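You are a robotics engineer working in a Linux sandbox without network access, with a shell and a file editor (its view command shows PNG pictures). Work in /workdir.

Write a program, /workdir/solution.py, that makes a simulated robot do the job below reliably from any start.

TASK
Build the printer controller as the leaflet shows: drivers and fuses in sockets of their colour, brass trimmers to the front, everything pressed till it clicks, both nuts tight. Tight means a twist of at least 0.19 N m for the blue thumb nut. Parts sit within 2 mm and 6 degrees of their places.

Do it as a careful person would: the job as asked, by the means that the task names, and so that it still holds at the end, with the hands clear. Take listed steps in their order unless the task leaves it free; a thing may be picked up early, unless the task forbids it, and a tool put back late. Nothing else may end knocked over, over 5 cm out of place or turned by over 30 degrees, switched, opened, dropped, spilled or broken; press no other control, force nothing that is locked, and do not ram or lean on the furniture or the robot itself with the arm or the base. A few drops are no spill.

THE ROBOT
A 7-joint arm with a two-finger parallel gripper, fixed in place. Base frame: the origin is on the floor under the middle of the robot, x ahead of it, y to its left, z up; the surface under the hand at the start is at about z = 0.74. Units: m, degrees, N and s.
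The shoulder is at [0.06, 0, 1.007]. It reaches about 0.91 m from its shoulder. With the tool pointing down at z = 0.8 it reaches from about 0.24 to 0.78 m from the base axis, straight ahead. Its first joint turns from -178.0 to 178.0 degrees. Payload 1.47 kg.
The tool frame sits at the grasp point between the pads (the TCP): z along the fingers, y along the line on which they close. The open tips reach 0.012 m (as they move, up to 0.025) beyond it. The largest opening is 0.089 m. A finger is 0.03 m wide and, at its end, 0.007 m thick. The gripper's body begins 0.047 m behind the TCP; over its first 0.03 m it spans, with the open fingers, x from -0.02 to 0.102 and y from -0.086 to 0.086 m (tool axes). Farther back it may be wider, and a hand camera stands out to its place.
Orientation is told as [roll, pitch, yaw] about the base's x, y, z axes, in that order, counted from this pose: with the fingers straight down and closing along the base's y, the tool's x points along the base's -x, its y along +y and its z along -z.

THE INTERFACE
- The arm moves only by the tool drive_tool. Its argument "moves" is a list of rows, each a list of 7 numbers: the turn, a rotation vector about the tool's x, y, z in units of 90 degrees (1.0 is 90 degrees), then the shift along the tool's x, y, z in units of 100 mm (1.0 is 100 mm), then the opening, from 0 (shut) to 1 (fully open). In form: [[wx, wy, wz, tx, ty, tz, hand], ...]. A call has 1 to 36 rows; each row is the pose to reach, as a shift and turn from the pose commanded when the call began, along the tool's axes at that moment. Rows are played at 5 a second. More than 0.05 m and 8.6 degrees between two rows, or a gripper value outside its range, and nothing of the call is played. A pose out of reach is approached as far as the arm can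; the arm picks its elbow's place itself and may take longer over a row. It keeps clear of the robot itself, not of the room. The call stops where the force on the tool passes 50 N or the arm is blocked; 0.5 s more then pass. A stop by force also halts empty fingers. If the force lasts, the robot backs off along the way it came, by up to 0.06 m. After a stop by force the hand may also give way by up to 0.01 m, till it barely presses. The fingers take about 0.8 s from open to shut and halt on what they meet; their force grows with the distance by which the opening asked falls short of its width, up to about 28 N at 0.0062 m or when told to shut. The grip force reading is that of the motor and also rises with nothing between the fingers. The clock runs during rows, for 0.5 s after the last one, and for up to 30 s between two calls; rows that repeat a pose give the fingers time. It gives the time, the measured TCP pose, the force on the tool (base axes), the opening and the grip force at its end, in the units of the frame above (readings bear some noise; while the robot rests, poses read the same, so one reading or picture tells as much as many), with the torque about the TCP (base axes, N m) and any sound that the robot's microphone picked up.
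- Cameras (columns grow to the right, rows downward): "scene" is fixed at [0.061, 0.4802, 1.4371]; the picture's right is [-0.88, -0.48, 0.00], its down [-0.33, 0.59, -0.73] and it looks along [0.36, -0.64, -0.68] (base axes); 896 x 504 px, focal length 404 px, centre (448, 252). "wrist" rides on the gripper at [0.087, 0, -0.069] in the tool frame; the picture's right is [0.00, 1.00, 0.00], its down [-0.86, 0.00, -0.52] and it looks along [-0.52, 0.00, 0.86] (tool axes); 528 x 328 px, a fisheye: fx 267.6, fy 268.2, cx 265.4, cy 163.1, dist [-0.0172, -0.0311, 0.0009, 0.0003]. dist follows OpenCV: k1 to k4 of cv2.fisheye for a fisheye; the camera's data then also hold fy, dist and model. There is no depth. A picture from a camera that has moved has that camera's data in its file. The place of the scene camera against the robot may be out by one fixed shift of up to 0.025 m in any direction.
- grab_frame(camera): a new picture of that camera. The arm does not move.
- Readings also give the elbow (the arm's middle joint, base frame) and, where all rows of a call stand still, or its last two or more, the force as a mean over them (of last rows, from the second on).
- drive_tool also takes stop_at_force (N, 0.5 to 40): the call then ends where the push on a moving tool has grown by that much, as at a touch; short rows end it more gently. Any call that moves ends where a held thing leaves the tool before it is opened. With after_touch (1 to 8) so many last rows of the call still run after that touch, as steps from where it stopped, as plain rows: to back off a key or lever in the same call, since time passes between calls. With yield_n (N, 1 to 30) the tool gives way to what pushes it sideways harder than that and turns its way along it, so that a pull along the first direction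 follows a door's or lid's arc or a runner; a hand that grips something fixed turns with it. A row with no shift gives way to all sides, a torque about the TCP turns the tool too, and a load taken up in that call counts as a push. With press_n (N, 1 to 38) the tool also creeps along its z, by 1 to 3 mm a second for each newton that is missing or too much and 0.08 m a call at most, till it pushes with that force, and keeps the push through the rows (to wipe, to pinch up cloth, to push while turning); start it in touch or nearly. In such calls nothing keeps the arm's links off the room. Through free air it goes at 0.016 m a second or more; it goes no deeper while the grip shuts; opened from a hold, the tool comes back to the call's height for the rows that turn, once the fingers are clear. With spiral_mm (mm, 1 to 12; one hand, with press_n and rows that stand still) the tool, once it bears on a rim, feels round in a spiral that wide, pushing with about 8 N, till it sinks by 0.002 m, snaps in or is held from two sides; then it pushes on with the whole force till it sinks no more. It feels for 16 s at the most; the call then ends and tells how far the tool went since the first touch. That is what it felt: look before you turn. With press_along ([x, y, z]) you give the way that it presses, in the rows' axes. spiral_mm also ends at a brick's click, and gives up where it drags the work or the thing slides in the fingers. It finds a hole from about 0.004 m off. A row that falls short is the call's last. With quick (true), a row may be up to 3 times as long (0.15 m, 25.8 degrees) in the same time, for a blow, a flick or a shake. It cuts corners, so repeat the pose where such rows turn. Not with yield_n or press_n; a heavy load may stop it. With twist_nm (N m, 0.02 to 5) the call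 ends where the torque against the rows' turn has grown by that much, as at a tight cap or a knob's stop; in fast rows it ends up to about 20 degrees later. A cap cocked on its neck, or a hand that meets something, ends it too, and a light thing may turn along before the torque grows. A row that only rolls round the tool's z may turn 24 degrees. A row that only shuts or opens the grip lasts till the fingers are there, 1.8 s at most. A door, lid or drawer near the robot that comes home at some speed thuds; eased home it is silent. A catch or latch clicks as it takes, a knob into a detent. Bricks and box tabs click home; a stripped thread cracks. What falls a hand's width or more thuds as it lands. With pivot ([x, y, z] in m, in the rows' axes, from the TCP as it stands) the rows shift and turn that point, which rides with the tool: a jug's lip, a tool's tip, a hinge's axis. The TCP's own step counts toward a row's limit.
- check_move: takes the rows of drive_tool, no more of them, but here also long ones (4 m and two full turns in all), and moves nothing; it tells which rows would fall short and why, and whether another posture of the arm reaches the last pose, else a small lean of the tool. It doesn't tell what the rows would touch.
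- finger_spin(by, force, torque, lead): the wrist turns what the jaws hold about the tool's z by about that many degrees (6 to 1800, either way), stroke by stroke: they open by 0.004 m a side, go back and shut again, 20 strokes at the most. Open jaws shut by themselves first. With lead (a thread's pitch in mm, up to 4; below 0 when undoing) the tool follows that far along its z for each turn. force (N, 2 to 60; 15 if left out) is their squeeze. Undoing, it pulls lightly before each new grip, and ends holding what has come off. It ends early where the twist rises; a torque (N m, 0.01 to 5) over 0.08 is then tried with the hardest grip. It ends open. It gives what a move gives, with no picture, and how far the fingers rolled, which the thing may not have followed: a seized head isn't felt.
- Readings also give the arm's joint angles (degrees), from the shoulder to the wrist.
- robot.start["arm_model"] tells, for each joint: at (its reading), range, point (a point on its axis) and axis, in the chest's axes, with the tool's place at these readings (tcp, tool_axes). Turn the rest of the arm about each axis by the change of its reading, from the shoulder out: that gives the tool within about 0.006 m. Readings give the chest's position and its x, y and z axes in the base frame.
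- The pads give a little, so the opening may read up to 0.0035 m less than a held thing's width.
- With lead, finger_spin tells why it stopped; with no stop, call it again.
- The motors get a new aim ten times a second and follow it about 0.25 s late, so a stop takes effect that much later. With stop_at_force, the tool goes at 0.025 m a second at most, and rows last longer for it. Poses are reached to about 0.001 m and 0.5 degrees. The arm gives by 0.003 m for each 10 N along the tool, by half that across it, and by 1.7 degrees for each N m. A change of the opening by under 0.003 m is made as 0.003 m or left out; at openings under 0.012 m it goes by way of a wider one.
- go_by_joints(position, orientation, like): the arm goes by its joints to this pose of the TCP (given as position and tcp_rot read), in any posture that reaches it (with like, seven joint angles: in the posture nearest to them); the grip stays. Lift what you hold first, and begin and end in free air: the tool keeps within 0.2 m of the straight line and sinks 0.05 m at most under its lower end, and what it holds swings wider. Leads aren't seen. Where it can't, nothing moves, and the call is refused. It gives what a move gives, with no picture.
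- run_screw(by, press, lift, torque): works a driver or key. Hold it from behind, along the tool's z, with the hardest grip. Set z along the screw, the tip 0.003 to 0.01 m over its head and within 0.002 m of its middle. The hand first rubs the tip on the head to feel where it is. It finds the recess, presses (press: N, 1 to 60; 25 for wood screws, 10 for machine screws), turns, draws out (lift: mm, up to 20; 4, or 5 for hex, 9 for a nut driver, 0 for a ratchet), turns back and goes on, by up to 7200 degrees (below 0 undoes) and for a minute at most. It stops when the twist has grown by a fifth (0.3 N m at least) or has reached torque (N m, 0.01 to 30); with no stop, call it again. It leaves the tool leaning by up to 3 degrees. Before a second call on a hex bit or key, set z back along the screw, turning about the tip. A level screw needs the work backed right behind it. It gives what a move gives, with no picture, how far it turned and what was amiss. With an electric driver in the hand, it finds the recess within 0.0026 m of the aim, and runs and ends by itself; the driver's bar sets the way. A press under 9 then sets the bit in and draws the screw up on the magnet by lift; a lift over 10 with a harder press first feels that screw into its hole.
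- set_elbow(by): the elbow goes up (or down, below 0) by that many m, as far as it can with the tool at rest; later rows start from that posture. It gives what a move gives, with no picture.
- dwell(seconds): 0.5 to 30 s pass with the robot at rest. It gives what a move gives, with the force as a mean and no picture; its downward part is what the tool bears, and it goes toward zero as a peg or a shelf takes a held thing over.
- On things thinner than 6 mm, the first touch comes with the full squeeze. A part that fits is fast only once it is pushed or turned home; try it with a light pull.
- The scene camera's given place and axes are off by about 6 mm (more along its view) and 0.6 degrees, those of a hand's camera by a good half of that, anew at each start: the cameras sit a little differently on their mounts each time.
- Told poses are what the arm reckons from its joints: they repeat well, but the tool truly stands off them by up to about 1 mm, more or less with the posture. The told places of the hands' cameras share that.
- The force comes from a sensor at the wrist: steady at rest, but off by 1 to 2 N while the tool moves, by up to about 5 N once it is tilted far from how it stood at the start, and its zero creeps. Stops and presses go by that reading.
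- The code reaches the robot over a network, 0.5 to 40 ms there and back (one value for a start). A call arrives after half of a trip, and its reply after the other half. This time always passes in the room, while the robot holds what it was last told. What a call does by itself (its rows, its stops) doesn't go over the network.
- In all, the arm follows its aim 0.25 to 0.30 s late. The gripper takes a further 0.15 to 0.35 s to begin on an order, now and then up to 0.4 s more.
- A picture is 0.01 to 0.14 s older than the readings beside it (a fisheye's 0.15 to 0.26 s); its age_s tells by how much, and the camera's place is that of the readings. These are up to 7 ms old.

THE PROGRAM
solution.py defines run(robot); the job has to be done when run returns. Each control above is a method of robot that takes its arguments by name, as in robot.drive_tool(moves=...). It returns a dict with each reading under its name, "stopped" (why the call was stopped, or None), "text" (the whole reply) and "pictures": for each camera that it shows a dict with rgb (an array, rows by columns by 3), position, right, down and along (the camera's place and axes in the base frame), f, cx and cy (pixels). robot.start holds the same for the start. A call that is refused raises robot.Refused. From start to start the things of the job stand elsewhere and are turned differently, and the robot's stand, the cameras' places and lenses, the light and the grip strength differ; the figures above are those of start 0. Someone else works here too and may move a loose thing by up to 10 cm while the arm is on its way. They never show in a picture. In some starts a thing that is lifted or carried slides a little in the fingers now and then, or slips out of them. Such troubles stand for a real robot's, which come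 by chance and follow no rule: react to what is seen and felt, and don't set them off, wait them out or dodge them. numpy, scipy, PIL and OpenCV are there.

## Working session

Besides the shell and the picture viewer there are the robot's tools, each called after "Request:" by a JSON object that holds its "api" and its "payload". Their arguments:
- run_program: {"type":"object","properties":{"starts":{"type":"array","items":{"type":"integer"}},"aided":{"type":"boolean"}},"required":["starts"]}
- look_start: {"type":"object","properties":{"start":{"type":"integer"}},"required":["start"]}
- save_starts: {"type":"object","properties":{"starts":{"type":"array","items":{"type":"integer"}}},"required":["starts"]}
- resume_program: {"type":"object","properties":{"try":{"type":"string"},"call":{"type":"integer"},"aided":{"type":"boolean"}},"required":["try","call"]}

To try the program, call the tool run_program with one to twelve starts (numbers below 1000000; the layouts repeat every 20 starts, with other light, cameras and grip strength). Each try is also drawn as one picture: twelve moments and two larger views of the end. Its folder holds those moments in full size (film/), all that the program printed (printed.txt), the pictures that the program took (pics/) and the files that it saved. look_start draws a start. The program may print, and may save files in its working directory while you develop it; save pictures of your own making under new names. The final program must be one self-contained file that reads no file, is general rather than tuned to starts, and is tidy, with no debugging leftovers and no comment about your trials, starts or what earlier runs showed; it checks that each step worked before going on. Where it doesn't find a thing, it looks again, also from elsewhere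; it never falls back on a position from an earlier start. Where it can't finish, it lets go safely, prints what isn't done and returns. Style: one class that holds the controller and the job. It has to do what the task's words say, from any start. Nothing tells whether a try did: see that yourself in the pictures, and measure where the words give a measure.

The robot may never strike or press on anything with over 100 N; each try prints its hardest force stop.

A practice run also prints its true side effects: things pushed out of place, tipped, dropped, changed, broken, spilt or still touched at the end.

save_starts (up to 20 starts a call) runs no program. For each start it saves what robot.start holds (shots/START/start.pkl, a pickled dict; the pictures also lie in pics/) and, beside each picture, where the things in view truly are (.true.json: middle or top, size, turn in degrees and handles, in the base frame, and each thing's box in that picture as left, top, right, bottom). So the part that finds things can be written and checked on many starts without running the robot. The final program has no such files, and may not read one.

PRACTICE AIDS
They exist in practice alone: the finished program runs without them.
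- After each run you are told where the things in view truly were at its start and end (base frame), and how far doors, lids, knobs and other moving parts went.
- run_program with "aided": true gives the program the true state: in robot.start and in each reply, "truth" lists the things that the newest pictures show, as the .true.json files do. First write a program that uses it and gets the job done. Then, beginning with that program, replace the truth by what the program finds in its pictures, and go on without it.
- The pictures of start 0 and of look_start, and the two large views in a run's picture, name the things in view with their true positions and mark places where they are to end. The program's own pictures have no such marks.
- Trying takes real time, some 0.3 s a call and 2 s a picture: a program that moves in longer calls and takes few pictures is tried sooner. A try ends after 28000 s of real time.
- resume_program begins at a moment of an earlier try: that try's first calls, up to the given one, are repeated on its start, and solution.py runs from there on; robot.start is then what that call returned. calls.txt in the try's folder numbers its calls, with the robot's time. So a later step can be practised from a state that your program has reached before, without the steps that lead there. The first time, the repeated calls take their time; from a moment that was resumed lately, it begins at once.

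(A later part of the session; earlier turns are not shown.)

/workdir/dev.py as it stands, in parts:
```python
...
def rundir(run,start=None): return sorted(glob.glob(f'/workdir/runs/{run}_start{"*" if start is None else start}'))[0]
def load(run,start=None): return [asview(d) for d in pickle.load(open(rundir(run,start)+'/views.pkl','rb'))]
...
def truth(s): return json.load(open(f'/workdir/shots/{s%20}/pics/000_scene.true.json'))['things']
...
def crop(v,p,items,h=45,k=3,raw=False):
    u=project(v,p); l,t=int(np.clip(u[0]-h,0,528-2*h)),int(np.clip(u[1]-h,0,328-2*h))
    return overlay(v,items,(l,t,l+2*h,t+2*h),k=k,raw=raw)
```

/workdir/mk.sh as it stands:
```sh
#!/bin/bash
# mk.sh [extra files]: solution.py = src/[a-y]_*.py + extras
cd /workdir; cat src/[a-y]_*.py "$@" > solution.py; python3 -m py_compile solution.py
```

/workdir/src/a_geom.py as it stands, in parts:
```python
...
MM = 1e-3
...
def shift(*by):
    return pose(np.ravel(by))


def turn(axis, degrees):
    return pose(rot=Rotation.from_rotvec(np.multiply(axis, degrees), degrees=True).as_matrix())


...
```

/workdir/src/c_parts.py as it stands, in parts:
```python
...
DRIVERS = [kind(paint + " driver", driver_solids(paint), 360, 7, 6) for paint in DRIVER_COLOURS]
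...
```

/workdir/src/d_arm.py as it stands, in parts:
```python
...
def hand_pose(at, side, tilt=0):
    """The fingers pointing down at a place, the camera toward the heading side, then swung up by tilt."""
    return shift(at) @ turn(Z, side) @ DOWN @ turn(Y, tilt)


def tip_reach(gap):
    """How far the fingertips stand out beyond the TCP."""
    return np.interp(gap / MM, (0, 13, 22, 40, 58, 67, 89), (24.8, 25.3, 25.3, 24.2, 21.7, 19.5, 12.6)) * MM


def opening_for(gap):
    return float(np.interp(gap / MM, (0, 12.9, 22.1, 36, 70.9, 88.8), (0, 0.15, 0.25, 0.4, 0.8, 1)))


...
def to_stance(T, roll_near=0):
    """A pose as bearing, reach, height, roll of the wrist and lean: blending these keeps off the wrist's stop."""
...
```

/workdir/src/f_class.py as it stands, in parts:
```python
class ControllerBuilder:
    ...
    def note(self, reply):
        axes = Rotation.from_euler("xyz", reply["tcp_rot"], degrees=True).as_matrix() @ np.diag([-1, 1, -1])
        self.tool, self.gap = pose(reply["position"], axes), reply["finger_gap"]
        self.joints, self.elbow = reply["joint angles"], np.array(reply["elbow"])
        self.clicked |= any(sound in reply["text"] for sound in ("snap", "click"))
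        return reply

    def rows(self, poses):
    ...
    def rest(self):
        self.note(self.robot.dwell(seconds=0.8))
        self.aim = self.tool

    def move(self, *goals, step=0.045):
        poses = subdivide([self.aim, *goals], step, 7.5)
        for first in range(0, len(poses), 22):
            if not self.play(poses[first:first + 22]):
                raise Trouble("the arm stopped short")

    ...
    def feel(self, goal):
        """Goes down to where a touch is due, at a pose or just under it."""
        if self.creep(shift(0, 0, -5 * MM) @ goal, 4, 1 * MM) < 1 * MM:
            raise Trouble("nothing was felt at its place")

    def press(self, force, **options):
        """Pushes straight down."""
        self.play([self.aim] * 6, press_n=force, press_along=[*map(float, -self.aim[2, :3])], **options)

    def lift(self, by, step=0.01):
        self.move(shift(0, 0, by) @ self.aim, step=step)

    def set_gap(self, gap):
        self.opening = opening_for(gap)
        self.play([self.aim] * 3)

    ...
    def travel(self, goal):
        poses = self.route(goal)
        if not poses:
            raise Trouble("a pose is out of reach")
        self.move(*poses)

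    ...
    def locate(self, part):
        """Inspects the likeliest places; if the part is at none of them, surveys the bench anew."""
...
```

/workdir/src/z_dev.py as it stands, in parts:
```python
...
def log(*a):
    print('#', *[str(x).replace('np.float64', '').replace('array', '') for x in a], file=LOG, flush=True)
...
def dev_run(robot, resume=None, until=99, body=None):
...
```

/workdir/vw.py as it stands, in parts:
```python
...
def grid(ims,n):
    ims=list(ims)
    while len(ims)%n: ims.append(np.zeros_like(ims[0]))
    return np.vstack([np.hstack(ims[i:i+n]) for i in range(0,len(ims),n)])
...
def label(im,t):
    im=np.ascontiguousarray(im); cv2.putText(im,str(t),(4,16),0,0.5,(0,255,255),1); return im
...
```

```bash
cd /workdir; cat > x1.py <<'E'
def run(robot):
    def body(b):
        part = DRIVERS[0]
        T = b.locate(part)
        for side in (0, 90):
          for tips in (5, 5.5, 6, 6.5, 7, 7.5, 8):
            w = 0.0203 if side == 0 else 0.0152
            goal = T @ turn(Z, side) @ hand_pose((0, 0, tips * MM + tip_reach(w)), 0)
            b.opening = opening_for(w + 0.01)
            if tips == 5: b.travel(shift(0, 0, 0.02) @ goal)
            b.move(shift(0, 0, 0.006) @ goal); b.move(goal, step=0.002); b.rest(); z = b.tool[2, 3] - goal[2, 3]
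            b.opening = 0
            o = b.note(b.robot.drive_tool(moves=b.rows([b.aim] * 3)))
            log(side, tips, round(z / MM, 1), 'gap', b.gap, 'F', o['ft_force'], o['grasp_force'], o['stopped'] and o['stopped'][:50])
            b.rest(); b.set_gap(w + 0.01)
        b.lift(0.03)
        b.opening = 0
        goal = hand_pose(T[:3, 3] + (0.03, 0, tip_reach(0)), 0)
        b.travel(shift(0, 0, 0.01) @ goal); b.feel(goal)
        for mode in range(3):
            b.press(26); log('pressed', b.tool[2, 3])
            if mode == 1: b.rest(); log('rested', b.tool[2, 3])
            for k in range(3):
                o = b.note(b.robot.drive_tool(moves=[[0, 0, 0, 0, 0, -0.1 * (mode < 2 or k > 0), 0]])); log('lift10', o['position'], o['ft_force'], o['text'][-200:].replace('\n', '|') if k == 0 else '')
            b.rest(); b.move(shift(0, 0, 0.005) @ goal, step=0.01); b.feel(goal)
        b.lift(0.04)
    dev_run(robot, resume=('019_start11', 1), body=body)
E
./mk.sh src/z_dev.py x1.py
```

```text
(no output)
```

Request:
{"api": "resume_program", "payload": {"try": "019_start11", "call": 165}}

```text
start 11: the program ran to its end; ended at 334 s after 126 calls; force stops 0; side effects: none; picture: runs/020_start11/film.png
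truly, at the start (base frame, m): controller cover middle [0.626, 0.004, 0.756], turned -107.0 degrees; controller board middle [0.315, 0.078, 0.757], turned -102.0 degrees; red stepper driver middle [0.352, -0.11, 0.746], turned -122.0 degrees; green stepper driver middle [0.313, -0.055, 0.746], turned -90.0 degrees; purple stepper driver middle [0.303, -0.186, 0.746], turned -70.0 degrees; white stepper driver middle [0.415, -0.159, 0.746], turned 5.0 degrees; blue stepper driver middle [0.289, -0.107, 0.746], turned -122.0 degrees; small heat sink middle [0.326, -0.317, 0.746], turned -163.0 degrees; small heat sink middle [0.429, 0.126, 0.746], turned 136.0 degrees; small heat sink middle [0.459, -0.207, 0.746], turned 0.0 degrees; small heat sink middle [0.409, 0.055, 0.746], turned 98.0 degrees; small heat sink middle [0.49, -0.186, 0.746], turned -126.0 degrees; radio module middle [0.384, -0.205, 0.747], turned 161.0 degrees; red fuse middle [0.495, 0.181, 0.745], turned -141.0 degrees; yellow fuse middle [0.446, 0.164, 0.747], turned 22.0 degrees; green terminal block middle [0.53, 0.0, 0.745], turned 5.0 degrees
truly, at the end (base frame, m): controller cover middle [0.626, 0.004, 0.756], turned -107.0 degrees; controller board middle [0.473, -0.025, 0.756], turned -90.0 degrees; red stepper driver middle [0.368, -0.119, 0.746], turned -124.0 degrees; green stepper driver middle [0.313, -0.055, 0.746], turned -90.0 degrees; purple stepper driver middle [0.303, -0.186, 0.746], turned -70.0 degrees; white stepper driver middle [0.415, -0.159, 0.746], turned 5.0 degrees; blue stepper driver middle [0.289, -0.107, 0.746], turned -122.0 degrees; small heat sink middle [0.326, -0.317, 0.746], turned -163.0 degrees; small heat sink middle [0.429, 0.126, 0.746],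 turned 136.0 degrees; small heat sink middle [0.459, -0.207, 0.746], turned 0.0 degrees; small heat sink middle [0.409, 0.055, 0.746], turned 98.0 degrees; small heat sink middle [0.49, -0.186, 0.746], turned -126.0 degrees; radio module middle [0.384, -0.205, 0.747], turned 161.0 degrees; green terminal block middle [0.53, 0.0, 0.745], turned 5.0 degrees; cover fan middle [0.523, -0.133, 0.745], turned -93.0 degrees; blue thumb nut middle [0.56, -0.19, 0.746], turned -83.0 degrees
```

```bash
cd /workdir; grep "^#" runs/020_start11/log.txt | grep -v ranked | cut -c1-330 | head -50
```

```text
# inspect red driver ([351.5, -110.0, 740.2, -0.9, 1.3, -122.5], (0.85), 0.87)
# 0 5 0.2 gap 0.0205 F [0.2, 0.1, 0.1] 28.2 None
# 0 5.5 -0.1 gap 0.0205 F [0.7, 0.0, 0.9] 27.6 None
# 0 6 0.0 gap 0.0205 F [0.6, 0.1, 0.5] 28.3 None
# 0 6.5 0.0 gap 0.0205 F [0.4, -0.2, 1.6] 28.2 None
# 0 7 0.0 gap 0.0205 F [0.6, 0.1, 1.0] 27.8 None
# 0 7.5 0.0 gap 0.0205 F [0.2, -0.2, 0.4] 28.3 None
# 0 8 0.9 gap 0.0 F [0.6, 0.2, 1.5] 20.2 stopped in row 1: the held thing left the tool; th
# 90 5 -0.5 gap 0.0151 F [0.4, 0.1, 0.6] 28.5 None
# 90 5.5 0.7 gap 0.0151 F [0.4, 0.3, 1.2] 28.1 None
# 90 6 -0.8 gap 0.0151 F [0.4, 0.5, 0.5] 28.0 None
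# 90 6.5 0.2 gap 0.0151 F [0.5, -0.3, 0.5] 27.7 None
# 90 7 0.0 gap 0.0151 F [0.8, 0.1, 0.7] 28.4 None
# 90 7.5 -0.1 gap 0.0151 F [0.4, 0.5, 0.9] 27.6 None
# 90 8 0.1 gap 0.0 F [0.0, 0.0, 7.6] 21.9 None
# pressed 0.774
# lift10 [0.3823, -0.1106, 0.7755] [0.7, -0.5, 2.9]  25.1, -18.2]|elbow: [0.108, -0.0169, 1.3]|joints allow a turn about the tool's z of: [190.0, -150.0]|chest position: [0.0, -0.0, 1.007]|chest axes: [[1.0, 0.0, 0.0], [0.0, 1.0, 0.0], [0.0, 0.0, 1.0]]
# lift10 [0.3813, -0.1103, 0.7841] [0.6, 0.6, 0.1] 
# lift10 [0.3812, -0.1101, 0.7937] [0.6, 0.1, 0.4] 
# pressed 0.7739
# rested 0.7739
# lift10 [0.3825, -0.1092, 0.7754] [1.8, 0.0, 4.0] .6, -18.7]|elbow: [0.107, -0.0168, 1.3002]|joints allow a turn about the tool's z of: [190.0, -150.0]|chest position: [0.0, -0.0, 1.007]|chest axes: [[1.0, 0.0, 0.0], [0.0, 1.0, 0.0], [0.0, 0.0, 1.0]]
# lift10 [0.3816, -0.1089, 0.7839] [0.4, 0.0, 0.7] 
# lift10 [0.3814, -0.1089, 0.7951] [0.9, -0.2, 0.2] 
# pressed 0.7741
# lift10 [0.3847, -0.1105, 0.7741] [-5.7, 4.5, 27.1] 1121, -0.0172, 1.2999]|joints allow a turn about the tool's z of: [190.0, -150.0]|chest position: [-0.0004, 0.0002, 1.007]|chest axes: [[1.0, 0.0, 0.0005], [0.0, 1.0, -0.0002], [-0.0005, 0.0002, 1.0]]
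# lift10 [0.3831, -0.1106, 0.7756] [1.6, 0.7, 2.8] 
# lift10 [0.3815, -0.1101, 0.7844] [0.4, 0.1, 0.2] 
```

```bash
cd /workdir; grep -c set_elbow runs/019_start*/log.txt; cat > t.py <<'E'
from dev import *
for r in (4,):
    vs=pickle.load(open(rundir('019',r)+'/views.pkl','rb'))
    for v in vs[:34]+vs[34::8]:
        T=v['tool']; s=to_stance(T)
        print(v['step'],*np.round(v['joints']).astype(int),'| b',round(s[0]),'r',round(s[1],2),'roll',round(s[3]))
st=pickle.load(open('shots/0/start.pkl','rb')); print(st['arm_model'])
E
python3 t.py; grep "^[0-9]* check" runs/019_start*/log.txt | sed 's/row [0-9, ]*//g; s/short by.*//' | awk '{$1="";print}' | sort | uniq -c | sort -rn | head -20
```

```text
runs/019_start11/log.txt:5
runs/019_start4/log.txt:25
runs/019_start6/log.txt:3
0 69 -24 12 129 7 50 -6 | b 83 r 0.45 roll 0
0 55 11 6 110 -1 49 1 | b 61 r 0.56 roll 0
0 67 19 -11 108 5 54 131 | b 57 r 0.54 roll -134
0 78 28 -8 102 -24 58 118 | b 63 r 0.55 roll -95
0 57 21 0 104 0 54 44 | b 57 r 0.56 roll -44
0 52 13 6 122 -3 34 2 | b 58 r 0.53 roll 0
0 48 22 13 104 -6 55 -41 | b 59 r 0.56 roll 44
0 25 30 22 103 17 56 -113 | b 53 r 0.55 roll 95
0 35 21 26 108 -11 54 -126 | b 59 r 0.54 roll 134
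0 84 46 -5 70 -15 45 45 | b 78 r 0.74 roll -33
0 73 30 -5 98 -15 30 35 | b 67 r 0.67 roll -22
0 56 22 -2 110 -9 23 17 | b 54 r 0.64 roll -9
0 39 21 1 112 4 22 -8 | b 41 r 0.63 roll 4
0 21 27 6 103 13 27 -30 | b 27 r 0.66 roll 18
0 11 5 11 133 25 20 -45 | b 23 r 0.53 roll 22
0 21 -2 18 143 12 15 -17 | b 39 r 0.49 roll 6
0 27 -1 30 141 -17 16 27 | b 57 r 0.5 roll -12
0 40 11 34 126 -40 28 60 | b 72 r 0.55 roll -27
0 60 28 33 102 -49 44 76 | b 84 r 0.63 roll -39
0 62 10 39 125 -44 41 88 | b 95 r 0.52 roll -50
0 56 -15 30 151 -23 24 61 | b 82 r 0.42 roll -37
0 59 -31 5 168 -14 20 31 | b 62 r 0.35 roll -16
0 51 -36 -22 171 -20 20 3 | b 37 r 0.34 roll 8
0 56 -28 -50 158 -16 22 -26 | b 14 r 0.39 roll 30
0 83 8 -4 125 1 47 48 | b 79 r 0.47 roll -49
0 81 8 -1 125 0 48 -40 | b 80 r 0.47 roll 40
0 96 17 -18 129 9 35 114 | b 79 r 0.47 roll -120
0 77 30 -21 110 16 42 92 | b 57 r 0.54 roll -102
1 84 15 -43 133 -15 41 112 | b 33 r 0.43 roll -93
1 87 -8 -67 159 -37 5 26 | b 28 r 0.39 roll 2
1 140 -26 -113 135 -39 41 -16 | b 28 r 0.43 roll 44
1 111 58 -52 69 35 49 20 | b 78 r 0.74 roll -32
1 86 31 -20 98 0 30 26 | b 67 r 0.68 roll -22
1 71 23 -17 110 4 23 8 | b 54 r 0.64 roll -9
1 53 22 -13 112 16 22 -16 | b 41 r 0.63 roll 5
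1 74 -13 12 150 -31 26 67 | b 82 r 0.42 roll -37
1 145 27 -97 147 40 44 46 | b 45 r 0.37 roll -75
3 144 -3 -114 141 -21 47 -44 | b 24 r 0.37 roll 66
5 70 -10 -12 155 -4 35 2 | b 59 r 0.33 roll 1
7 79 39 -12 88 9 54 35 | b 70 r 0.62 roll -40
9 39 57 -29 50 39 74 103 | b 30 r 0.72 roll -120
10 78 30 -11 98 -9 30 32 | b 67 r 0.68 roll -22
10 65 27 27 102 -45 42 74 | b 85 r 0.63 roll -40
10 62 30 -19 104 12 49 -143 | b 46 r 0.57 roll 135
10 105 38 -34 95 26 54 1 | b 76 r 0.59 roll -17
10 74 23 -20 110 7 23 6 | b 54 r 0.63 roll -9
10 85 9 16 125 -39 39 85 | b 95 r 0.52 roll -50
10 36 24 10 110 -6 46 -40 | b 46 r 0.54 roll 44
10 15 56 29 65 16 44 -72 | b 39 r 0.77 roll 51
10 39 21 1 112 4 22 -8 | b 41 r 0.63 roll 4
10 57 -15 29 151 -22 24 60 | b 82 r 0.42 roll -37
11 85 44 -13 80 11 58 -80 | b 76 r 0.64 roll 74
11 74 26 -17 128 -60 63 149 | b 33 r 0.43 roll -78
11 -99 -25 153 110 14 24 2 | b 54 r 0.64 roll -9
11 -48 -9 148 126 -28 35 78 | b 95 r 0.52 roll -50
11 -132 -4 141 125 3 52 38 | b 10 r 0.46 roll -40
11 -87 -6 138 139 7 36 -104 | b 51 r 0.42 roll 99
11 -96 0 152 141 -19 16 29 | b 57 r 0.5 roll -12
11 -129 -17 141 112 13 56 -115 | b 14 r 0.52 roll 106
11 -73 -11 143 133 11 38 2 | b 70 r 0.44 roll -10
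11 -100 -25 153 110 14 23 1 | b 54 r 0.64 roll -9
11 -46 -9 146 126 -27 34 77 | b 95 r 0.52 roll -50
11 -101 -29 112 118 21 37 31 | b 11 r 0.56 roll -41
11 -63 -18 133 128 20 41 86 | b 71 r 0.46 roll -101
{'at': [75.04, -46.43, -42.76, 118.16, -29.81, 98.26, -142.18], 'range': [[-175.0, 175.0], [-116.0, 118.0], [-175.0, 175.0], [-3.0, 181.0], [-175.0, 175.0], [-95.0, 178.0], [-175.0, 175.0]], 'point': [[0.06, 0.0, 0.0], [0.06, 0.0, 0.0], [0.0052, -0.2051, 0.202], [0.0465, -0.1886, 0.2299], [0.3302, -0.0171, 0.3456], [0.3302, -0.0171, 0.3456], [0.3903, 0.0295, 0.2486]], 'axis': [[0.0, 0.0, 1.0], [-0.9661, 0.2581, 0.0], [-0.187, -0.6999, 0.6893], [-0.5885, 0.6416, 0.4919], [0.7817, 0.6069, 0.1436], [-0.6133, 0.7899, 0.0], [-0.0001, -0.0001, -1.0]], 'slides': [False, False, False, False, False, False, False], 'tcp': [0.3903, 0.0295, 0.0988], 'tool_axes': [[-1.0, -0.0001, 0.0001], [-0.0001, 1.0, -0.0001], [-0.0001, -0.0001, -1.0]]}
    114  check best_in_reach<close_views (: joint 1 at its end (1 is at the shoulder);
      2  check travel<offer (: joint 1 at its end (1 is at the shoulder);
      2  check best_in_reach<go_see (: joint 2, 4 at its end (1 is at the shoulder);
```

```bash
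cd /workdir; awk '/checkpoint 10/,/checkpoint 11/' runs/019_start4/log.txt | grep "^#" | cut -c1-220; ./lg 019 4 1102 1300 220 | grep -v "go_see\|check best" | head -70
```

```text
# ==== checkpoint 10 call 634 real 341 sim 268
# ranked heat sink [(0.76, [664.9, 428.6]), (0.65, [727.1, 507.8]), (0.64, [687.5, 510.6]), (0.59, [703.1, 523.4]), (0.57, [635.2, 486.6]), (0.56, [203.9, 603.9])]
# inspect heat sink ([666.2, 428.1, 740.9, -0.4, 0.4, 121.7], (0.44), 0.5)
# ranked heat sink [(0.74, [666.4, 427.2]), (0.69, [458.5, 389.0]), (0.67, [681.9, 519.1]), (0.63, [724.3, 510.6]), (0.59, [703.1, 523.4]), (0.56, [201.0, 598.2])]
# inspect heat sink ([667.0, 428.3, 739.2, -0.5, -0.9, 123.0], (0.33), 0.48)
# inspect heat sink ([446.6, 393.6, 736.4, -0.1, -0.1, 130.8], (0.1), 0.28)
# inspect heat sink ([669.7, 520.5, 741.1, -1.2, 0.5, 33.0], (0.32), 0.44)
# inspect heat sink ([714.1, 458.6, 739.7, -0.2, -0.0, 110.7], (0.07), 0.24)
# inspect heat sink ([682.3, 528.6, 743.2, -0.3, 0.9, 36.9], (0.32), 0.46)
# inspect heat sink ([189.9, 600.7, 736.1, 2.6, 0.2, 41.9], (0.16), 0.24)
# TROUBLE heat sink it was not found
# ranked heat sink [(0.74, [666.4, 427.2]), (0.69, [458.5, 389.0]), (0.67, [681.9, 519.1]), (0.63, [724.3, 510.6]), (0.59, [703.1, 523.4]), (0.56, [201.0, 598.2])]
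# inspect heat sink ([667.0, 428.8, 740.1, 0.7, -0.1, 31.9], (0.31), 0.49)
# inspect heat sink ([446.2, 396.0, 741.3, -0.2, 0.0, 126.3], (0.11), 0.29)
# ranked heat sink [(0.74, [666.4, 430.0]), (0.71, [457.1, 387.5]), (0.67, [727.1, 505.0]), (0.66, [633.8, 592.6]), (0.66, [679.1, 519.1]), (0.62, [676.2, 584.2])]
# inspect heat sink ([665.5, 428.2, 741.9, 0.0, -0.2, 119.2], (0.2), 0.48)
# inspect heat sink ([446.1, 394.1, 737.2, -0.1, -0.3, 125.0], (0.08), 0.31)
# inspect heat sink ([693.5, 497.0, 740.4, -0.0, 0.2, 110.3], (0.03), 0.05)
# inspect heat sink ([670.8, 628.6, 742.2, -0.8, 0.3, 32.0], (0.26), 0.3)
# inspect heat sink ([667.5, 541.6, 740.3, -1.9, 0.1, 131.8], (0.26), 0.48)
# inspect heat sink ([666.1, 539.7, 741.4, -0.4, -0.0, 136.9], (0.2), 0.42)
# TROUBLE heat sink it was not found
# ranked heat sink [(0.74, [666.4, 430.0]), (0.71, [457.1, 387.5]), (0.67, [727.1, 505.0]), (0.66, [633.8, 592.6]), (0.66, [679.1, 519.1]), (0.62, [676.2, 584.2])]
# inspect heat sink ([665.8, 428.2, 741.8, -0.1, -0.7, 120.7], (0.23), 0.47)
# inspect heat sink ([441.0, 389.9, 739.3, -0.1, 0.6, 133.0], (0.13), 0.31)
# ranked heat sink [(0.85, [434.4, 452.6]), (0.74, [667.8, 428.6]), (0.7, [457.1, 387.5]), (0.62, [667.8, 493.7]), (0.59, [202.5, 596.8]), (0.58, [403.2, 842.9])]
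# inspect heat sink ([430.3, 455.0, 739.9, 0.3, -1.0, 146.0], (0.86), 0.8)
# grip heat sink [-0.0, -0.0, 28.3, 180.0, 0.0, 0.0] cost 0 w 13.0 gap 23.0  direct
# hover ([430.5, 455.3, 740.0, -0.0, -0.0, 146.3], (0.83), 'off', ([0.2, 0.2]))
# in hand 0.79 [-0.2 -0.3 -0.3] [-0.  -0.3 -0. ] gap 0.0
# offered [0.3 0.6 1.2]
# pressed [-0.1  0.3  0.2] True
# ==== checkpoint 11 call 1102 real 511 sim 409
1105 travel<close_views 12 220.2 622.4 818.5 [-0.2, 0.1, -30.2] F [0.6, 0.2, 1.2] g 88.9 q7 -80
1110 travel<close_views 17 200.0 622.9 818.0 [-0.4, 0.2, -119.8] F [0.7, 0.3, 1.0] g 88.9 q7 4
# inspect red fuse ([211.7, 641.0, 739.9, 68.2, 2.3, -15.0], (0.66), 0.94)
# grip red fuse [-0.9, 25.3, 13.1, 178.5, 56.3, 90.9] cost 553 w 19.1 gap 29.1  
1115 travel<take 5 210.4 638.4 799.0 [0.3, 11.8, -104.9] F [0.4, 0.3, 1.2] g 29.1 q7 -13
# hover ([211.7, 640.9, 739.9, 68.2, 2.3, -15.4], (0.51), 'off', ([ 0. , -0.2]))
1118 settle<take 1 211.2 637.6 799.2 [-0.1, 12.1, -105.5] F [0.3, 0.2, 0.9] g 29.1 q7 -13
1120 creep<take 16 5 211.5 638.7 768.3 [-0.1, 12.1, -105.5] F [0.3, 0.3, 1.2] g 29.1 q7 -14
1122 set_gap<take 3 211.4 638.7 768.4 [-0.1, 12.1, -105.5] F [0.1, 0.3, 1.3] g 19.2 q7 -14
1123 lift<take 5 211.4 638.2 780.6 [-0.1, 12.1, -105.5] F [0.5, 0.3, 1.1] g 19.2 q7 -14
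1127 travel<put_down 20 472.7 271.0 780.2 [0.1, 12.0, -179.9] F [0.3, 0.3, 1.0] g 19.2 q7 13
1128 creep<put_down 15 3 473.1 271.3 768.5 [0.1, 12.0, -179.9] F [0.5, 0.2, 1.6] g 19.2 q7 11 stopped in row 15: TOUCH
# put down [474.8, 271.8, 740.7, 68.2, 2.3, -90.0] cost -799 touch -0.7
1130 set_gap<release 3 472.9 271.5 768.5 [0.1, 12.0, -179.9] F [0.6, 0.1, 1.3] g 28.1 q7 12
1131 lift<release 4 472.0 271.0 798.6 [0.1, 12.0, -179.9] F [0.5, 0.4, 0.8] g 28.1 q7 15
1134 travel<close_views 4 451.0 274.7 818.5 [0.0, 0.3, 179.7] F [0.6, 0.1, 1.3] g 88.9 q7 16
1139 travel<close_views 17 463.2 257.9 819.9 [-0.2, 0.0, -89.9] F [0.7, 0.6, 1.3] g 88.9 q7 -69
# inspect red fuse ([448.9, 271.2, 742.2, 87.5, 0.7, 91.0], (0.84), 0.91)
# grip red fuse [-0.3, 23.7, 10.6, -179.3, -87.5, -90.0] cost 3000 w 18.9 gap 28.9  
1144 travel<take 17 458.0 271.2 797.3 [0.0, 0.1, -178.7] F [0.6, 0.3, 1.5] g 28.9 q7 10
# hover ([448.8, 271.4, 742.2, 87.5, 0.7, 90.2], (0.77), 'off', ([-0.1,  0.2]))
1147 settle<take 1 459.5 271.1 797.2 [0.0, 0.1, -179.9] F [0.5, 0.1, 1.6] g 28.9 q7 11
1149 settle<take 1 458.0 271.4 797.5 [0.0, 0.1, -179.9] F [0.4, 0.1, 1.4] g 28.9 q7 11
1151 creep<take 16 5 457.9 271.3 766.2 [0.0, 0.1, -179.9] F [0.3, 0.2, 1.5] g 28.9 q7 8
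1153 set_gap<take 3 457.9 271.3 766.3 [0.3, -0.3, -179.9] F [0.5, 0.2, 1.2] g 18.7 q7 9
1154 lift<take 5 458.1 271.7 778.5 [0.3, -0.3, -179.9] F [0.3, 0.1, 1.1] g 18.7 q7 10
1158 travel<put_down 22 435.7 223.4 799.7 [-0.4, 0.2, -44.7] F [0.2, 0.3, 1.3] g 18.7 q7 -113
1159 travel<put_down 1 435.6 223.0 776.8 [-0.4, 0.2, -44.8] F [0.3, 0.4, 1.4] g 18.7 q7 -115
1160 creep<put_down 15 3 435.5 223.2 766.3 [-0.4, 0.2, -44.8] F [0.1, 0.3, 1.8] g 18.7 q7 -116 stopped in row 13: TOUCH
# put down [441.2, 216.8, 742.3, 87.5, 0.7, -135.0] cost -889 touch -0.1
1162 set_gap<release 3 435.6 223.3 766.3 [-0.4, 0.2, -44.8] F [0.2, 0.4, 1.3] g 28.1 q7 -116
1163 lift<release 4 434.5 222.9 795.7 [-0.4, 0.2, -44.8] F [0.3, 0.0, 1.5] g 28.1 q7 -113
1166 travel<close_views 4 444.6 213.8 817.4 [0.1, 0.1, -30.2] F [0.4, 0.4, 1.5] g 88.9 q7 -126
1171 travel<close_views 19 425.1 213.2 817.6 [0.0, 0.1, -119.7] F [0.5, 0.8, 1.2] g 88.9 q7 -33
# inspect red fuse ([442.1, 216.8, 741.9, 88.0, 0.6, -134.7], (0.82), 0.97)
# grip red fuse [-0.2, 22.9, 27.7, 180.0, 28.0, 90.5] cost 0 w 18.9 gap 28.9 slanted direct
1176 travel<take 22 423.4 234.9 797.3 [-0.1, 60.2, 134.8] F [0.5, 0.2, 1.4] g 28.3 q7 149
# hover ([442.0, 216.9, 741.9, 88.0, 0.5, -134.9], (0.91), 'off', ([-0.1,  0.2]))
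1179 settle<take 1 422.6 236.3 796.8 [0.0, 60.1, 135.0] F [0.6, 0.4, 1.1] g 28.3 q7 149
1181 creep<take 12 5 422.2 235.5 768.5 [-0.1, 60.1, 135.4] F [0.5, 0.4, 1.1] g 28.3 q7 152
1182 creep<take 10 3 422.2 235.9 765.2 [0.0, 60.1, 135.4] F [0.2, 0.5, 1.7] g 28.3 q7 152 stopped in row 9: TOUCH
# slant touch -0.5965187473980205
1184 settle<take 1 423.0 235.9 765.4 [0.0, 59.8, 135.1] F [0.3, 0.3, 0.9] g 28.3 q7 152
1187 set_gap<take 3 422.9 235.7 765.6 [0.0, 59.8, 135.1] F [0.4, 0.4, 1.2] g 18.7 q7 152
1188 lift<take 5 423.0 235.6 777.8 [0.0, 59.8, 135.1] F [0.4, 0.4, 0.9] g 18.7 q7 151
1190 travel<offer 22 376.8 353.6 826.0 [37.6, -8.8, -89.3] F [0.2, 0.2, 1.2] g 18.7 q7 19
1191 travel<offer 20 298.1 456.6 800.1 [0.5, -28.2, 45.3] F [-0.2, 0.7, 1.3] g 18.7 q7 -98
# in hand 0.36 [-0.4 -0.4 -0.8] [ 0.  -0.9 -0.1] gap 0.0
1194 settle<offer 1 297.4 455.8 791.6 [-0.1, -27.7, 45.5] F [0.4, 0.2, 1.5] g 18.7 q7 -97
1196 settle<offer 1 297.9 456.1 790.5 [0.5, -28.2, 45.3] F [0.0, 0.3, 1.5] g 18.7 q7 -93
1198 creep<feel 13 4 297.7 455.7 789.2 [0.4, -28.2, 45.3] F [0.5, 1.0, 1.7] g 18.7 q7 -93 stopped in row 4: TOUCH
1199 press<insert 6 7 297.4 455.8 787.0 [0.4, -28.4, 45.3] F [-0.8, -1.3, 6.4] g 18.7 q7 -90
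# offered [ 0.  -0.1  4.2]
1200 press<insert 6 10 3 299.3 457.1 782.1 [0.2, -29.0, 46.5] F [3.1, -1.3, 11.1] g 19.2 q7 -86 the tool went since the first touch: [0.0017, 0.001, -0.0047]
# spiralled [ 1.9  1.2 -0.7]
1201 press<insert 6 16 299.3 457.0 782.0 [0.2, -29.1, 46.5] F [1.8, -2.5, 15.1] g 19.2 q7 -85
1202 press<insert 6 26 299.7 457.5 780.2 [0.3, -29.8, 46.3] F [0.0, -6.5, 27.4] g 19.2 q7 -80
# pressed [ 2.3  1.6 -2.6] False
1203 set_gap<release 3 299.8 457.4 780.0 [0.3, -29.9, 46.3] F [0.1, 0.2, 1.7] g 28.1 q7 -79
1204 lift<release 4 295.7 455.9 794.7 [0.5, -28.2, 46.5] F [0.1, 0.2, 1.4] g 28.1 q7 -95
# TROUBLE red fuse the arm stopped short
1206 set_gap<recover 3 296.1 455.8 794.4 [0.2, -28.2, 46.6] F [0.1, 0.1, 1.6] g 34.1 q7 -96
1207 lift<recover 4 295.7 455.2 824.0 [0.1, -28.2, 46.6] F [0.5, 0.6, 1.8] g 34.1 q7 -109
# ranked red fuse [(0.86, [220.8, 603.9]), (0.77, [492.5, 92.0]), (0.67, [481.2, 109.0]), (0.66, [464.2, 120.3]), (0.63, [216.6, 427.1]), (0.63, [202.5, 415.8])]
1210 travel<close_views 10 221.3 629.9 816.5 [-0.3, 0.1, 30.0] F [0.0, 0.2, 1.5] g 88.9 q7 -123
1213 raise_elbow<close_views set_elbow 0.2 221.8 629.8 816.9 [-0.2, 0.0, 29.9] F [0.1, 0.6, 1.4] g 88.9 q7 -127 out of reach, approached as far as the arm can: row 1
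1217 travel<close_views 17 212.1 612.2 817.4 [-0.2, 0.2, -60.0] F [0.1, 0.4, 1.5] g 88.9 q7 -45
# inspect red fuse ([202.9, 594.5, 745.3, 117.4, 0.2, 134.4], (0.22), 0.23)
1222 travel<close_views 22 471.8 146.3 931.5 [-1.1, 31.8, -107.7] F [0.1, 0.5, 1.5] g 88.9 q7 -88
1223 travel<close_views 8 446.6 29.9 830.2 [0.2, 39.9, -119.7] F [0.2, 0.2, 0.9] g 88.9 q7 -127
```

```bash
cd /workdir; ./lg 019 11 683 950 200 | grep -v "go_see\|check best\|close_views\|recover" | head -120
```

```text
# inspect red fuse ([500.1, 173.2, 742.2, 77.4, -13.2, -139.5], (0.46), 0.88)
# grip red fuse [1.5, 25.1, 15.1, -101.2, -4.9, 142.9] cost 628 w 20.0 gap 25.0  
696 travel<take 8 497.8 183.9 801.1 [-0.2, 23.9, -142.6] F [0.2, 1.0, 0.1] g 25.1 q7 -66
# hover ([500.2, 173.6, 742.2, 77.4, -13.2, -140.5], (0.44), 'off', ([0.1, 0.5]))
699 settle<take 1 497.5 183.5 801.0 [-0.1, 24.3, -143.2] F [0.6, 0.7, 0.7] g 25.1 q7 -67
701 creep<take 16 5 498.6 183.4 773.1 [0.2, 23.8, -143.3] F [-0.6, 0.2, 1.9] g 25.1 q7 -80 stopped in row 16: TOUCH
703 set_gap<take 3 497.6 183.1 773.2 [0.2, 23.8, -143.4] F [0.5, 0.3, 0.9] g 12.7 q7 -80
# TROUBLE red fuse the grip missed it
# ranked red fuse [(0.9, [495.5, 179.8]), (0.9, [473.5, 179.8]), (0.79, [303.0, -370.7]), (0.67, [319.0, -354.6]), (0.64, [317.0, -376.6]), (0.63, [351.6, 139.5])]
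# inspect red fuse ([503.8, 171.3, 742.6, 80.1, -6.4, -143.1], (0.47), 0.89)
# grip red fuse [0.6, 26.2, 14.3, -97.3, -6.7, 138.0] cost 625 w 19.2 gap 29.2  
719 travel<take 17 499.5 181.2 801.9 [0.0, 35.7, -143.0] F [0.0, 0.5, 0.9] g 28.9 q7 -124
# hover ([504.9, 172.6, 742.6, 80.1, -6.4, -142.6], (0.4), 'off', ([1.1, 1.2]))
722 settle<take 1 500.9 180.6 801.9 [0.1, 36.2, -142.9] F [0.5, 0.6, 0.8] g 28.9 q7 -126
724 settle<take 1 501.1 182.4 800.9 [0.1, 36.2, -142.4] F [0.6, 0.4, 0.8] g 28.9 q7 -126
726 creep<take 16 5 501.2 181.7 771.3 [0.0, 35.7, -142.5] F [0.3, 0.3, 0.7] g 28.9 q7 -133
728 set_gap<take 3 501.3 181.7 771.7 [-0.3, 35.8, -142.6] F [0.6, 0.4, 2.2] g 13.5 q7 -132
# TROUBLE red fuse the grip missed it
# ranked red fuse [(0.9, [495.5, 179.8]), (0.9, [473.5, 179.8]), (0.79, [303.0, -370.7]), (0.67, [319.0, -354.6]), (0.64, [317.0, -376.6]), (0.63, [351.6, 139.5])]
# inspect red fuse ([505.4, 168.7, 741.6, 77.8, -0.8, -142.2], (0.45), 0.91)
# grip red fuse [-7.7, 22.9, 14.7, -102.2, -0.2, 179.2] cost 720 w 19.2 gap 29.2  
744 travel<take 20 505.8 181.2 797.7 [0.0, 0.0, -142.3] F [1.0, 0.6, 0.7] g 28.9 q7 -26
# hover ([505.2, 168.6, 741.6, 77.8, -0.8, -141.1], (0.42), 'off', ([-0.2, -0.1]))
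747 settle<take 1 505.7 181.1 797.6 [0.0, 0.0, -140.8] F [0.7, 0.7, 0.4] g 28.9 q7 -27
749 creep<take 16 5 505.8 181.4 769.1 [0.0, 0.0, -140.9] F [0.3, 0.5, 1.1] g 28.9 q7 -30 stopped in row 16: TOUCH
751 set_gap<take 3 505.7 181.4 769.1 [0.0, 0.0, -140.9] F [0.8, 0.3, 0.8] g 0.0 q7 -30
# TROUBLE red fuse the grip missed it
# ranked red fuse [(0.9, [495.5, 179.8]), (0.9, [473.5, 179.8]), (0.79, [303.0, -370.7]), (0.67, [319.0, -354.6]), (0.64, [317.0, -376.6]), (0.63, [351.6, 139.5])]
# inspect red fuse ([520.2, 155.8, 743.3, 88.7, 0.4, -140.8], (0.85), 0.95)
# grip red fuse [-0.2, 23.9, 10.1, 179.6, 88.7, 90.0] cost 300 w 18.8 gap 28.8  
767 travel<take 22 511.7 166.5 810.1 [0.1, 0.0, 167.3] F [0.9, 0.1, 0.5] g 28.9 q7 19
768 travel<take 7 513.8 163.5 798.6 [0.2, 0.4, 129.2] F [0.4, 0.3, 0.4] g 28.9 q7 52
# hover ([520.3, 155.2, 743.3, 88.7, 0.4, -141.1], (0.93), 'off', ([ 0. , -0.5]))
771 settle<take 1 514.3 162.6 798.6 [0.0, -0.1, 129.3] F [0.3, 0.3, 0.6] g 28.9 q7 51
773 creep<take 16 5 514.4 162.3 767.3 [-0.4, 0.0, 128.7] F [-0.1, 0.3, 0.9] g 28.9 q7 49
775 set_gap<take 3 514.6 162.3 767.2 [-0.4, 0.0, 128.7] F [0.7, 0.3, 1.0] g 18.9 q7 48
776 lift<take 5 514.1 162.9 779.3 [-0.4, 0.0, 128.7] F [0.2, 0.5, 0.7] g 18.9 q7 50
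780 travel<put_down 22 412.2 37.6 839.2 [-0.3, 0.0, -126.2] F [1.0, 0.4, 0.4] g 18.9 q7 -33
781 travel<put_down 6 387.4 19.1 776.2 [-0.5, 0.1, -105.0] F [0.3, 0.6, 0.5] g 18.9 q7 -61
782 creep<put_down 15 3 387.7 19.1 767.1 [-0.5, 0.1, -105.0] F [0.8, 0.2, 1.5] g 18.9 q7 -69 stopped in row 12: TOUCH
# put down [390.4, 26.8, 742.4, 88.7, 0.4, -15.0] cost -970 touch 0.8
784 set_gap<release 3 387.8 19.4 767.2 [-0.2, 0.0, -105.1] F [0.9, 0.3, 0.4] g 28.1 q7 -68
785 lift<release 4 388.0 19.3 797.2 [-0.1, 0.0, -105.1] F [0.5, 0.7, 0.9] g 28.1 q7 -54
# inspect red fuse ([389.8, 27.9, 742.5, 88.7, 0.2, -15.7], (0.9), 0.93)
# grip red fuse [-0.1, 23.2, 27.4, 180.0, 28.7, 90.2] cost 0 w 18.8 gap 28.8 slanted direct
798 travel<take 20 382.0 1.6 796.5 [0.2, 59.9, -105.8] F [0.3, -0.1, 0.7] g 28.4 q7 -92
# hover ([389.6, 28.4, 742.5, 88.7, 0.2, -14.9], (0.9), 'off', ([-0.2,  0.4]))
801 settle<take 1 383.1 2.4 798.1 [-0.7, 60.2, -105.5] F [0.3, 0.5, 0.6] g 28.4 q7 -92
803 settle<take 1 383.2 2.2 797.0 [0.8, 60.1, -103.7] F [0.1, 0.2, 0.6] g 28.4 q7 -93
805 creep<take 12 5 382.6 3.0 769.2 [-0.2, 59.9, -105.2] F [0.4, 0.7, 0.5] g 28.4 q7 -94
806 creep<take 10 3 382.9 2.5 766.1 [-0.2, 59.9, -105.2] F [0.8, 0.6, 0.8] g 28.4 q7 -95 stopped in row 10: TOUCH
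# slant touch -0.3118982563490835
808 settle<take 1 382.9 2.5 766.1 [-0.2, 59.9, -105.2] F [0.7, 0.8, 1.1] g 28.4 q7 -95
810 settle<take 1 381.9 2.0 766.9 [-0.2, 59.9, -105.2] F [0.7, 0.8, 1.1] g 28.4 q7 -95
813 set_gap<take 3 382.0 2.0 767.0 [-0.2, 59.9, -104.7] F [0.4, 0.8, 0.6] g 18.9 q7 -95
814 lift<take 5 381.8 2.4 779.0 [-0.2, 59.9, -104.7] F [0.2, 0.2, 0.5] g 18.9 q7 -94
816 travel<offer 20 430.7 13.7 799.9 [0.3, -28.8, 0.5] F [0.7, 0.3, 0.9] g 18.9 q7 -96
# in hand 0.56 [-0.6  0.4 -0.1] [-0.1 -1.5  0.2] gap 0.0
819 settle<offer 1 429.6 13.0 791.3 [-0.2, -29.0, 0.6] F [0.7, 0.9, 0.9] g 18.9 q7 -94
821 settle<offer 1 430.8 13.2 791.3 [0.1, -28.4, 0.1] F [0.5, 1.1, 0.5] g 18.9 q7 -94
823 creep<feel 14 4 431.2 13.0 788.2 [0.0, -28.6, 0.0] F [0.7, 0.8, 1.5] g 18.9 q7 -93 stopped in row 7: TOUCH
824 press<insert 6 7 431.6 13.0 788.1 [0.1, -28.9, -0.1] F [-0.6, 0.3, 7.1] g 18.9 q7 -93
# offered [ 1.2 -0.1  4.9]
825 press<insert 6 10 3 431.9 13.5 783.6 [-1.2, -29.7, -1.6] F [0.2, -0.4, 3.4] g 19.2 q7 -87 the tool went since the first touch: [0.0002, 0.0004, -0.0045] stopped in row 6: it sank and bears again, 
# spiralled [1.5 0.4 0.4]
826 press<insert 6 16 431.5 13.5 782.5 [-1.4, -30.1, -1.5] F [-3.2, -1.4, 14.4] g 19.2 q7 -86
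827 press<insert 6 26 432.4 13.5 777.1 [-1.4, -30.8, -1.6] F [-3.6, -2.6, 23.2] g 19.2 q7 -84 heard: snap
# pressed [ 2.   0.4 -6.1] True
828 set_gap<release 3 432.4 13.6 777.4 [-1.5, -30.8, -1.6] F [0.7, 0.1, 0.6] g 28.1 q7 -84
829 lift<release 4 431.8 14.0 798.8 [-1.5, -29.7, -1.6] F [0.7, 0.4, 0.9] g 28.1 q7 -90
# ==== checkpoint 12 call 830 real 408 sim 330
# ranked yellow fuse [(0.86, [445.6, 173.7]), (0.69, [280.0, 11.3]), (0.67, [351.6, 139.5]), (0.66, [324.0, 1.4]), (0.66, [304.0, 11.3]), (0.64, [307.6, 149.3])]
# inspect yellow fuse ([441.5, 172.5, 749.7, 109.0, -9.1, 22.6], (0.55), 0.82)
# grip yellow fuse [8.2, 21.4, 2.5, 71.6, 4.8, 14.2] cost 2087 w 18.9 gap 28.9  
843 travel<take 8 450.0 166.7 800.8 [0.0, 23.9, -157.3] F [0.2, 0.4, 0.8] g 28.4 q7 66
# hover ([442.5, 172.2, 749.7, 109.0, -9.1, 22.3], (0.48), 'off', ([ 1. , -0.3]))
846 settle<take 1 450.3 165.6 800.8 [0.1, 23.8, -157.8] F [1.0, 0.5, 0.8] g 28.4 q7 66
848 settle<take 1 451.4 164.9 801.9 [0.1, 24.3, -157.8] F [0.7, 0.6, 0.8] g 28.4 q7 67
850 creep<take 16 5 450.8 165.8 772.8 [0.0, 23.8, -157.3] F [0.3, 0.3, 1.9] g 28.1 q7 74 stopped in row 16: TOUCH
852 set_gap<take 3 452.6 160.9 772.5 [0.6, 23.7, -157.5] F [1.6, -6.6, 2.7] g 5.7 q7 74
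# TROUBLE yellow fuse the grip missed it
# ranked yellow fuse [(0.86, [445.6, 173.7]), (0.69, [280.0, 11.3]), (0.67, [351.6, 139.5]), (0.66, [324.0, 1.4]), (0.66, [304.0, 11.3]), (0.64, [307.6, 149.3])]
# inspect yellow fuse ([448.7, 144.7, 745.6, 87.1, 0.1, -179.6], (0.31), 0.59)
# inspect yellow fuse ([274.8, 0.5, 742.0, 72.9, -7.6, 165.2], (0.51), 0.77)
# grip yellow fuse [1.6, 23.6, 17.1, -107.1, 1.3, -175.8] cost 622 w 19.0 gap 24.0  
880 travel<take 11 278.5 8.9 800.6 [-0.2, -12.3, 165.5] F [0.5, 0.5, 0.8] g 24.0 q7 23
# hover ([272.7, 2.4, 742.0, 72.9, -7.6, 167.3], (0.25), 'off', ([-2.2,  1.9]))
# TROUBLE yellow fuse it is no longer where it was
# ranked yellow fuse [(0.86, [445.6, 173.7]), (0.69, [280.0, 11.3]), (0.67, [351.6, 139.5]), (0.66, [324.0, 1.4]), (0.66, [304.0, 11.3]), (0.64, [307.6, 149.3])]
# inspect yellow fuse ([447.9, 145.5, 747.6, 95.5, 1.7, -178.7], (0.25), 0.55)
# inspect yellow fuse ([276.0, 3.4, 742.4, 62.6, -1.6, 167.9], (0.52), 0.67)
# grip yellow fuse [-1.0, 21.2, 21.1, -117.1, 4.8, -170.7] cost 461 w 18.2 gap 28.2  
908 travel<take 5 280.1 11.3 801.4 [0.0, -12.4, 167.8] F [0.8, 0.1, 0.1] g 27.5 q7 11
# hover ([275.6, 3.5, 742.4, 62.6, -1.6, 166.3], (0.33), 'off', ([-0.4,  0.1]))
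# TROUBLE yellow fuse it is no longer where it was
# ranked yellow fuse [(0.86, [445.6, 173.7]), (0.69, [280.0, 11.3]), (0.67, [351.6, 139.5]), (0.66, [324.0, 1.4]), (0.66, [304.0, 11.3]), (0.64, [307.6, 149.3])]
# inspect yellow fuse ([447.8, 145.2, 747.2, 92.4, 3.8, -178.2], (0.22), 0.55)
# inspect yellow fuse ([276.2, 2.2, 745.4, 72.4, 0.5, 168.3], (0.52), 0.71)
# grip yellow fuse [-1.8, 24.4, 17.6, -107.2, 3.8, -168.0] cost 417 w 19.0 gap 29.0  
936 travel<take 5 279.9 10.6 805.6 [0.0, -11.9, 168.2] F [0.7, 0.5, 0.2] g 28.4 q7 0
# hover ([275.7, 2.1, 745.4, 72.4, 0.5, 165.8], (0.22), 'off', ([-0.5, -0.1]))
# TROUBLE yellow fuse it is no longer where it was
```

```bash
cd /workdir; cat > t.py <<'E'
from dev import *
ims=[]
def add(run,st,step,p,ks,T=None,part=None):
    vs=[v for v in load(run,st) if v.step==step and 'close' in v.name]
    for k in ks:
        ims.append(label(crop(vs[k],np.array(p)*MM,[] if T is None else [(part.model,T)],h=62,k=3),f'{st} {step} {k}'))
add('019',4,11,(200,610,745),[0,1])
add('019',11,11,(480,175,745),[0,1])
add('019',11,12,(450,170,745),[0,1,2,3])
cv2.imwrite('v/a.png',grid(ims,4))
for s in range(20):
    print(s,[(t['name'][:3],t['centre'][2],t['tilt'],t['foot_top_z']) for t in truth(s) if 'fuse' in t['name']])
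E
python3 t.py
```

```text
0 [('red', 0.755, 0, [0.745, 0.764]), ('yel', 0.755, 0, [0.745, 0.764])]
1 [('red', 0.755, 0, [0.745, 0.764]), ('yel', 0.755, 0, [0.745, 0.764])]
2 [('red', 0.755, 0, [0.745, 0.764]), ('yel', 0.755, 0, [0.745, 0.764])]
3 [('red', 0.755, 0, [0.745, 0.764]), ('yel', 0.755, 0, [0.745, 0.764])]
4 [('red', 0.747, 116, [0.74, 0.753]), ('yel', 0.755, 0, [0.745, 0.764])]
5 [('red', 0.755, 0, [0.745, 0.764]), ('yel', 0.755, 0, [0.745, 0.764])]
6 [('red', 0.745, 80, [0.739, 0.752]), ('yel', 0.745, 77, [0.739, 0.751])]
7 [('red', 0.755, 0, [0.745, 0.764]), ('yel', 0.745, 87, [0.74, 0.75])]
8 [('red', 0.755, 0, [0.745, 0.764]), ('yel', 0.755, 0, [0.745, 0.764])]
9 [('red', 0.755, 0, [0.745, 0.764]), ('yel', 0.743, 90, [0.74, 0.745])]
10 [('red', 0.755, 0, [0.745, 0.764]), ('yel', 0.755, 0, [0.745, 0.764])]
11 [('red', 0.745, 81, [0.739, 0.751]), ('yel', 0.747, 109, [0.74, 0.754])]
12 [('red', 0.755, 0, [0.745, 0.764]), ('yel', 0.755, 0, [0.745, 0.764])]
13 [('red', 0.743, 90, [0.74, 0.745]), ('yel', 0.743, 90, [0.74, 0.745])]
14 [('red', 0.755, 0, [0.745, 0.764]), ('yel', 0.747, 90, [0.744, 0.749])]
15 [('red', 0.755, 0, [0.745, 0.764]), ('yel', 0.755, 0, [0.745, 0.764])]
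16 [('red', 0.755, 0, [0.745, 0.764]), ('yel', 0.755, 0, [0.745, 0.764])]
17 [('red', 0.755, 0, [0.745, 0.764]), ('yel', 0.744, 96, [0.74, 0.747])]
18 [('red', 0.755, 0, [0.745, 0.764]), ('yel', 0.755, 0, [0.745, 0.764])]
19 [('red', 0.745, 87, [0.74, 0.75]), ('yel', 0.755, 0, [0.745, 0.764])]
```

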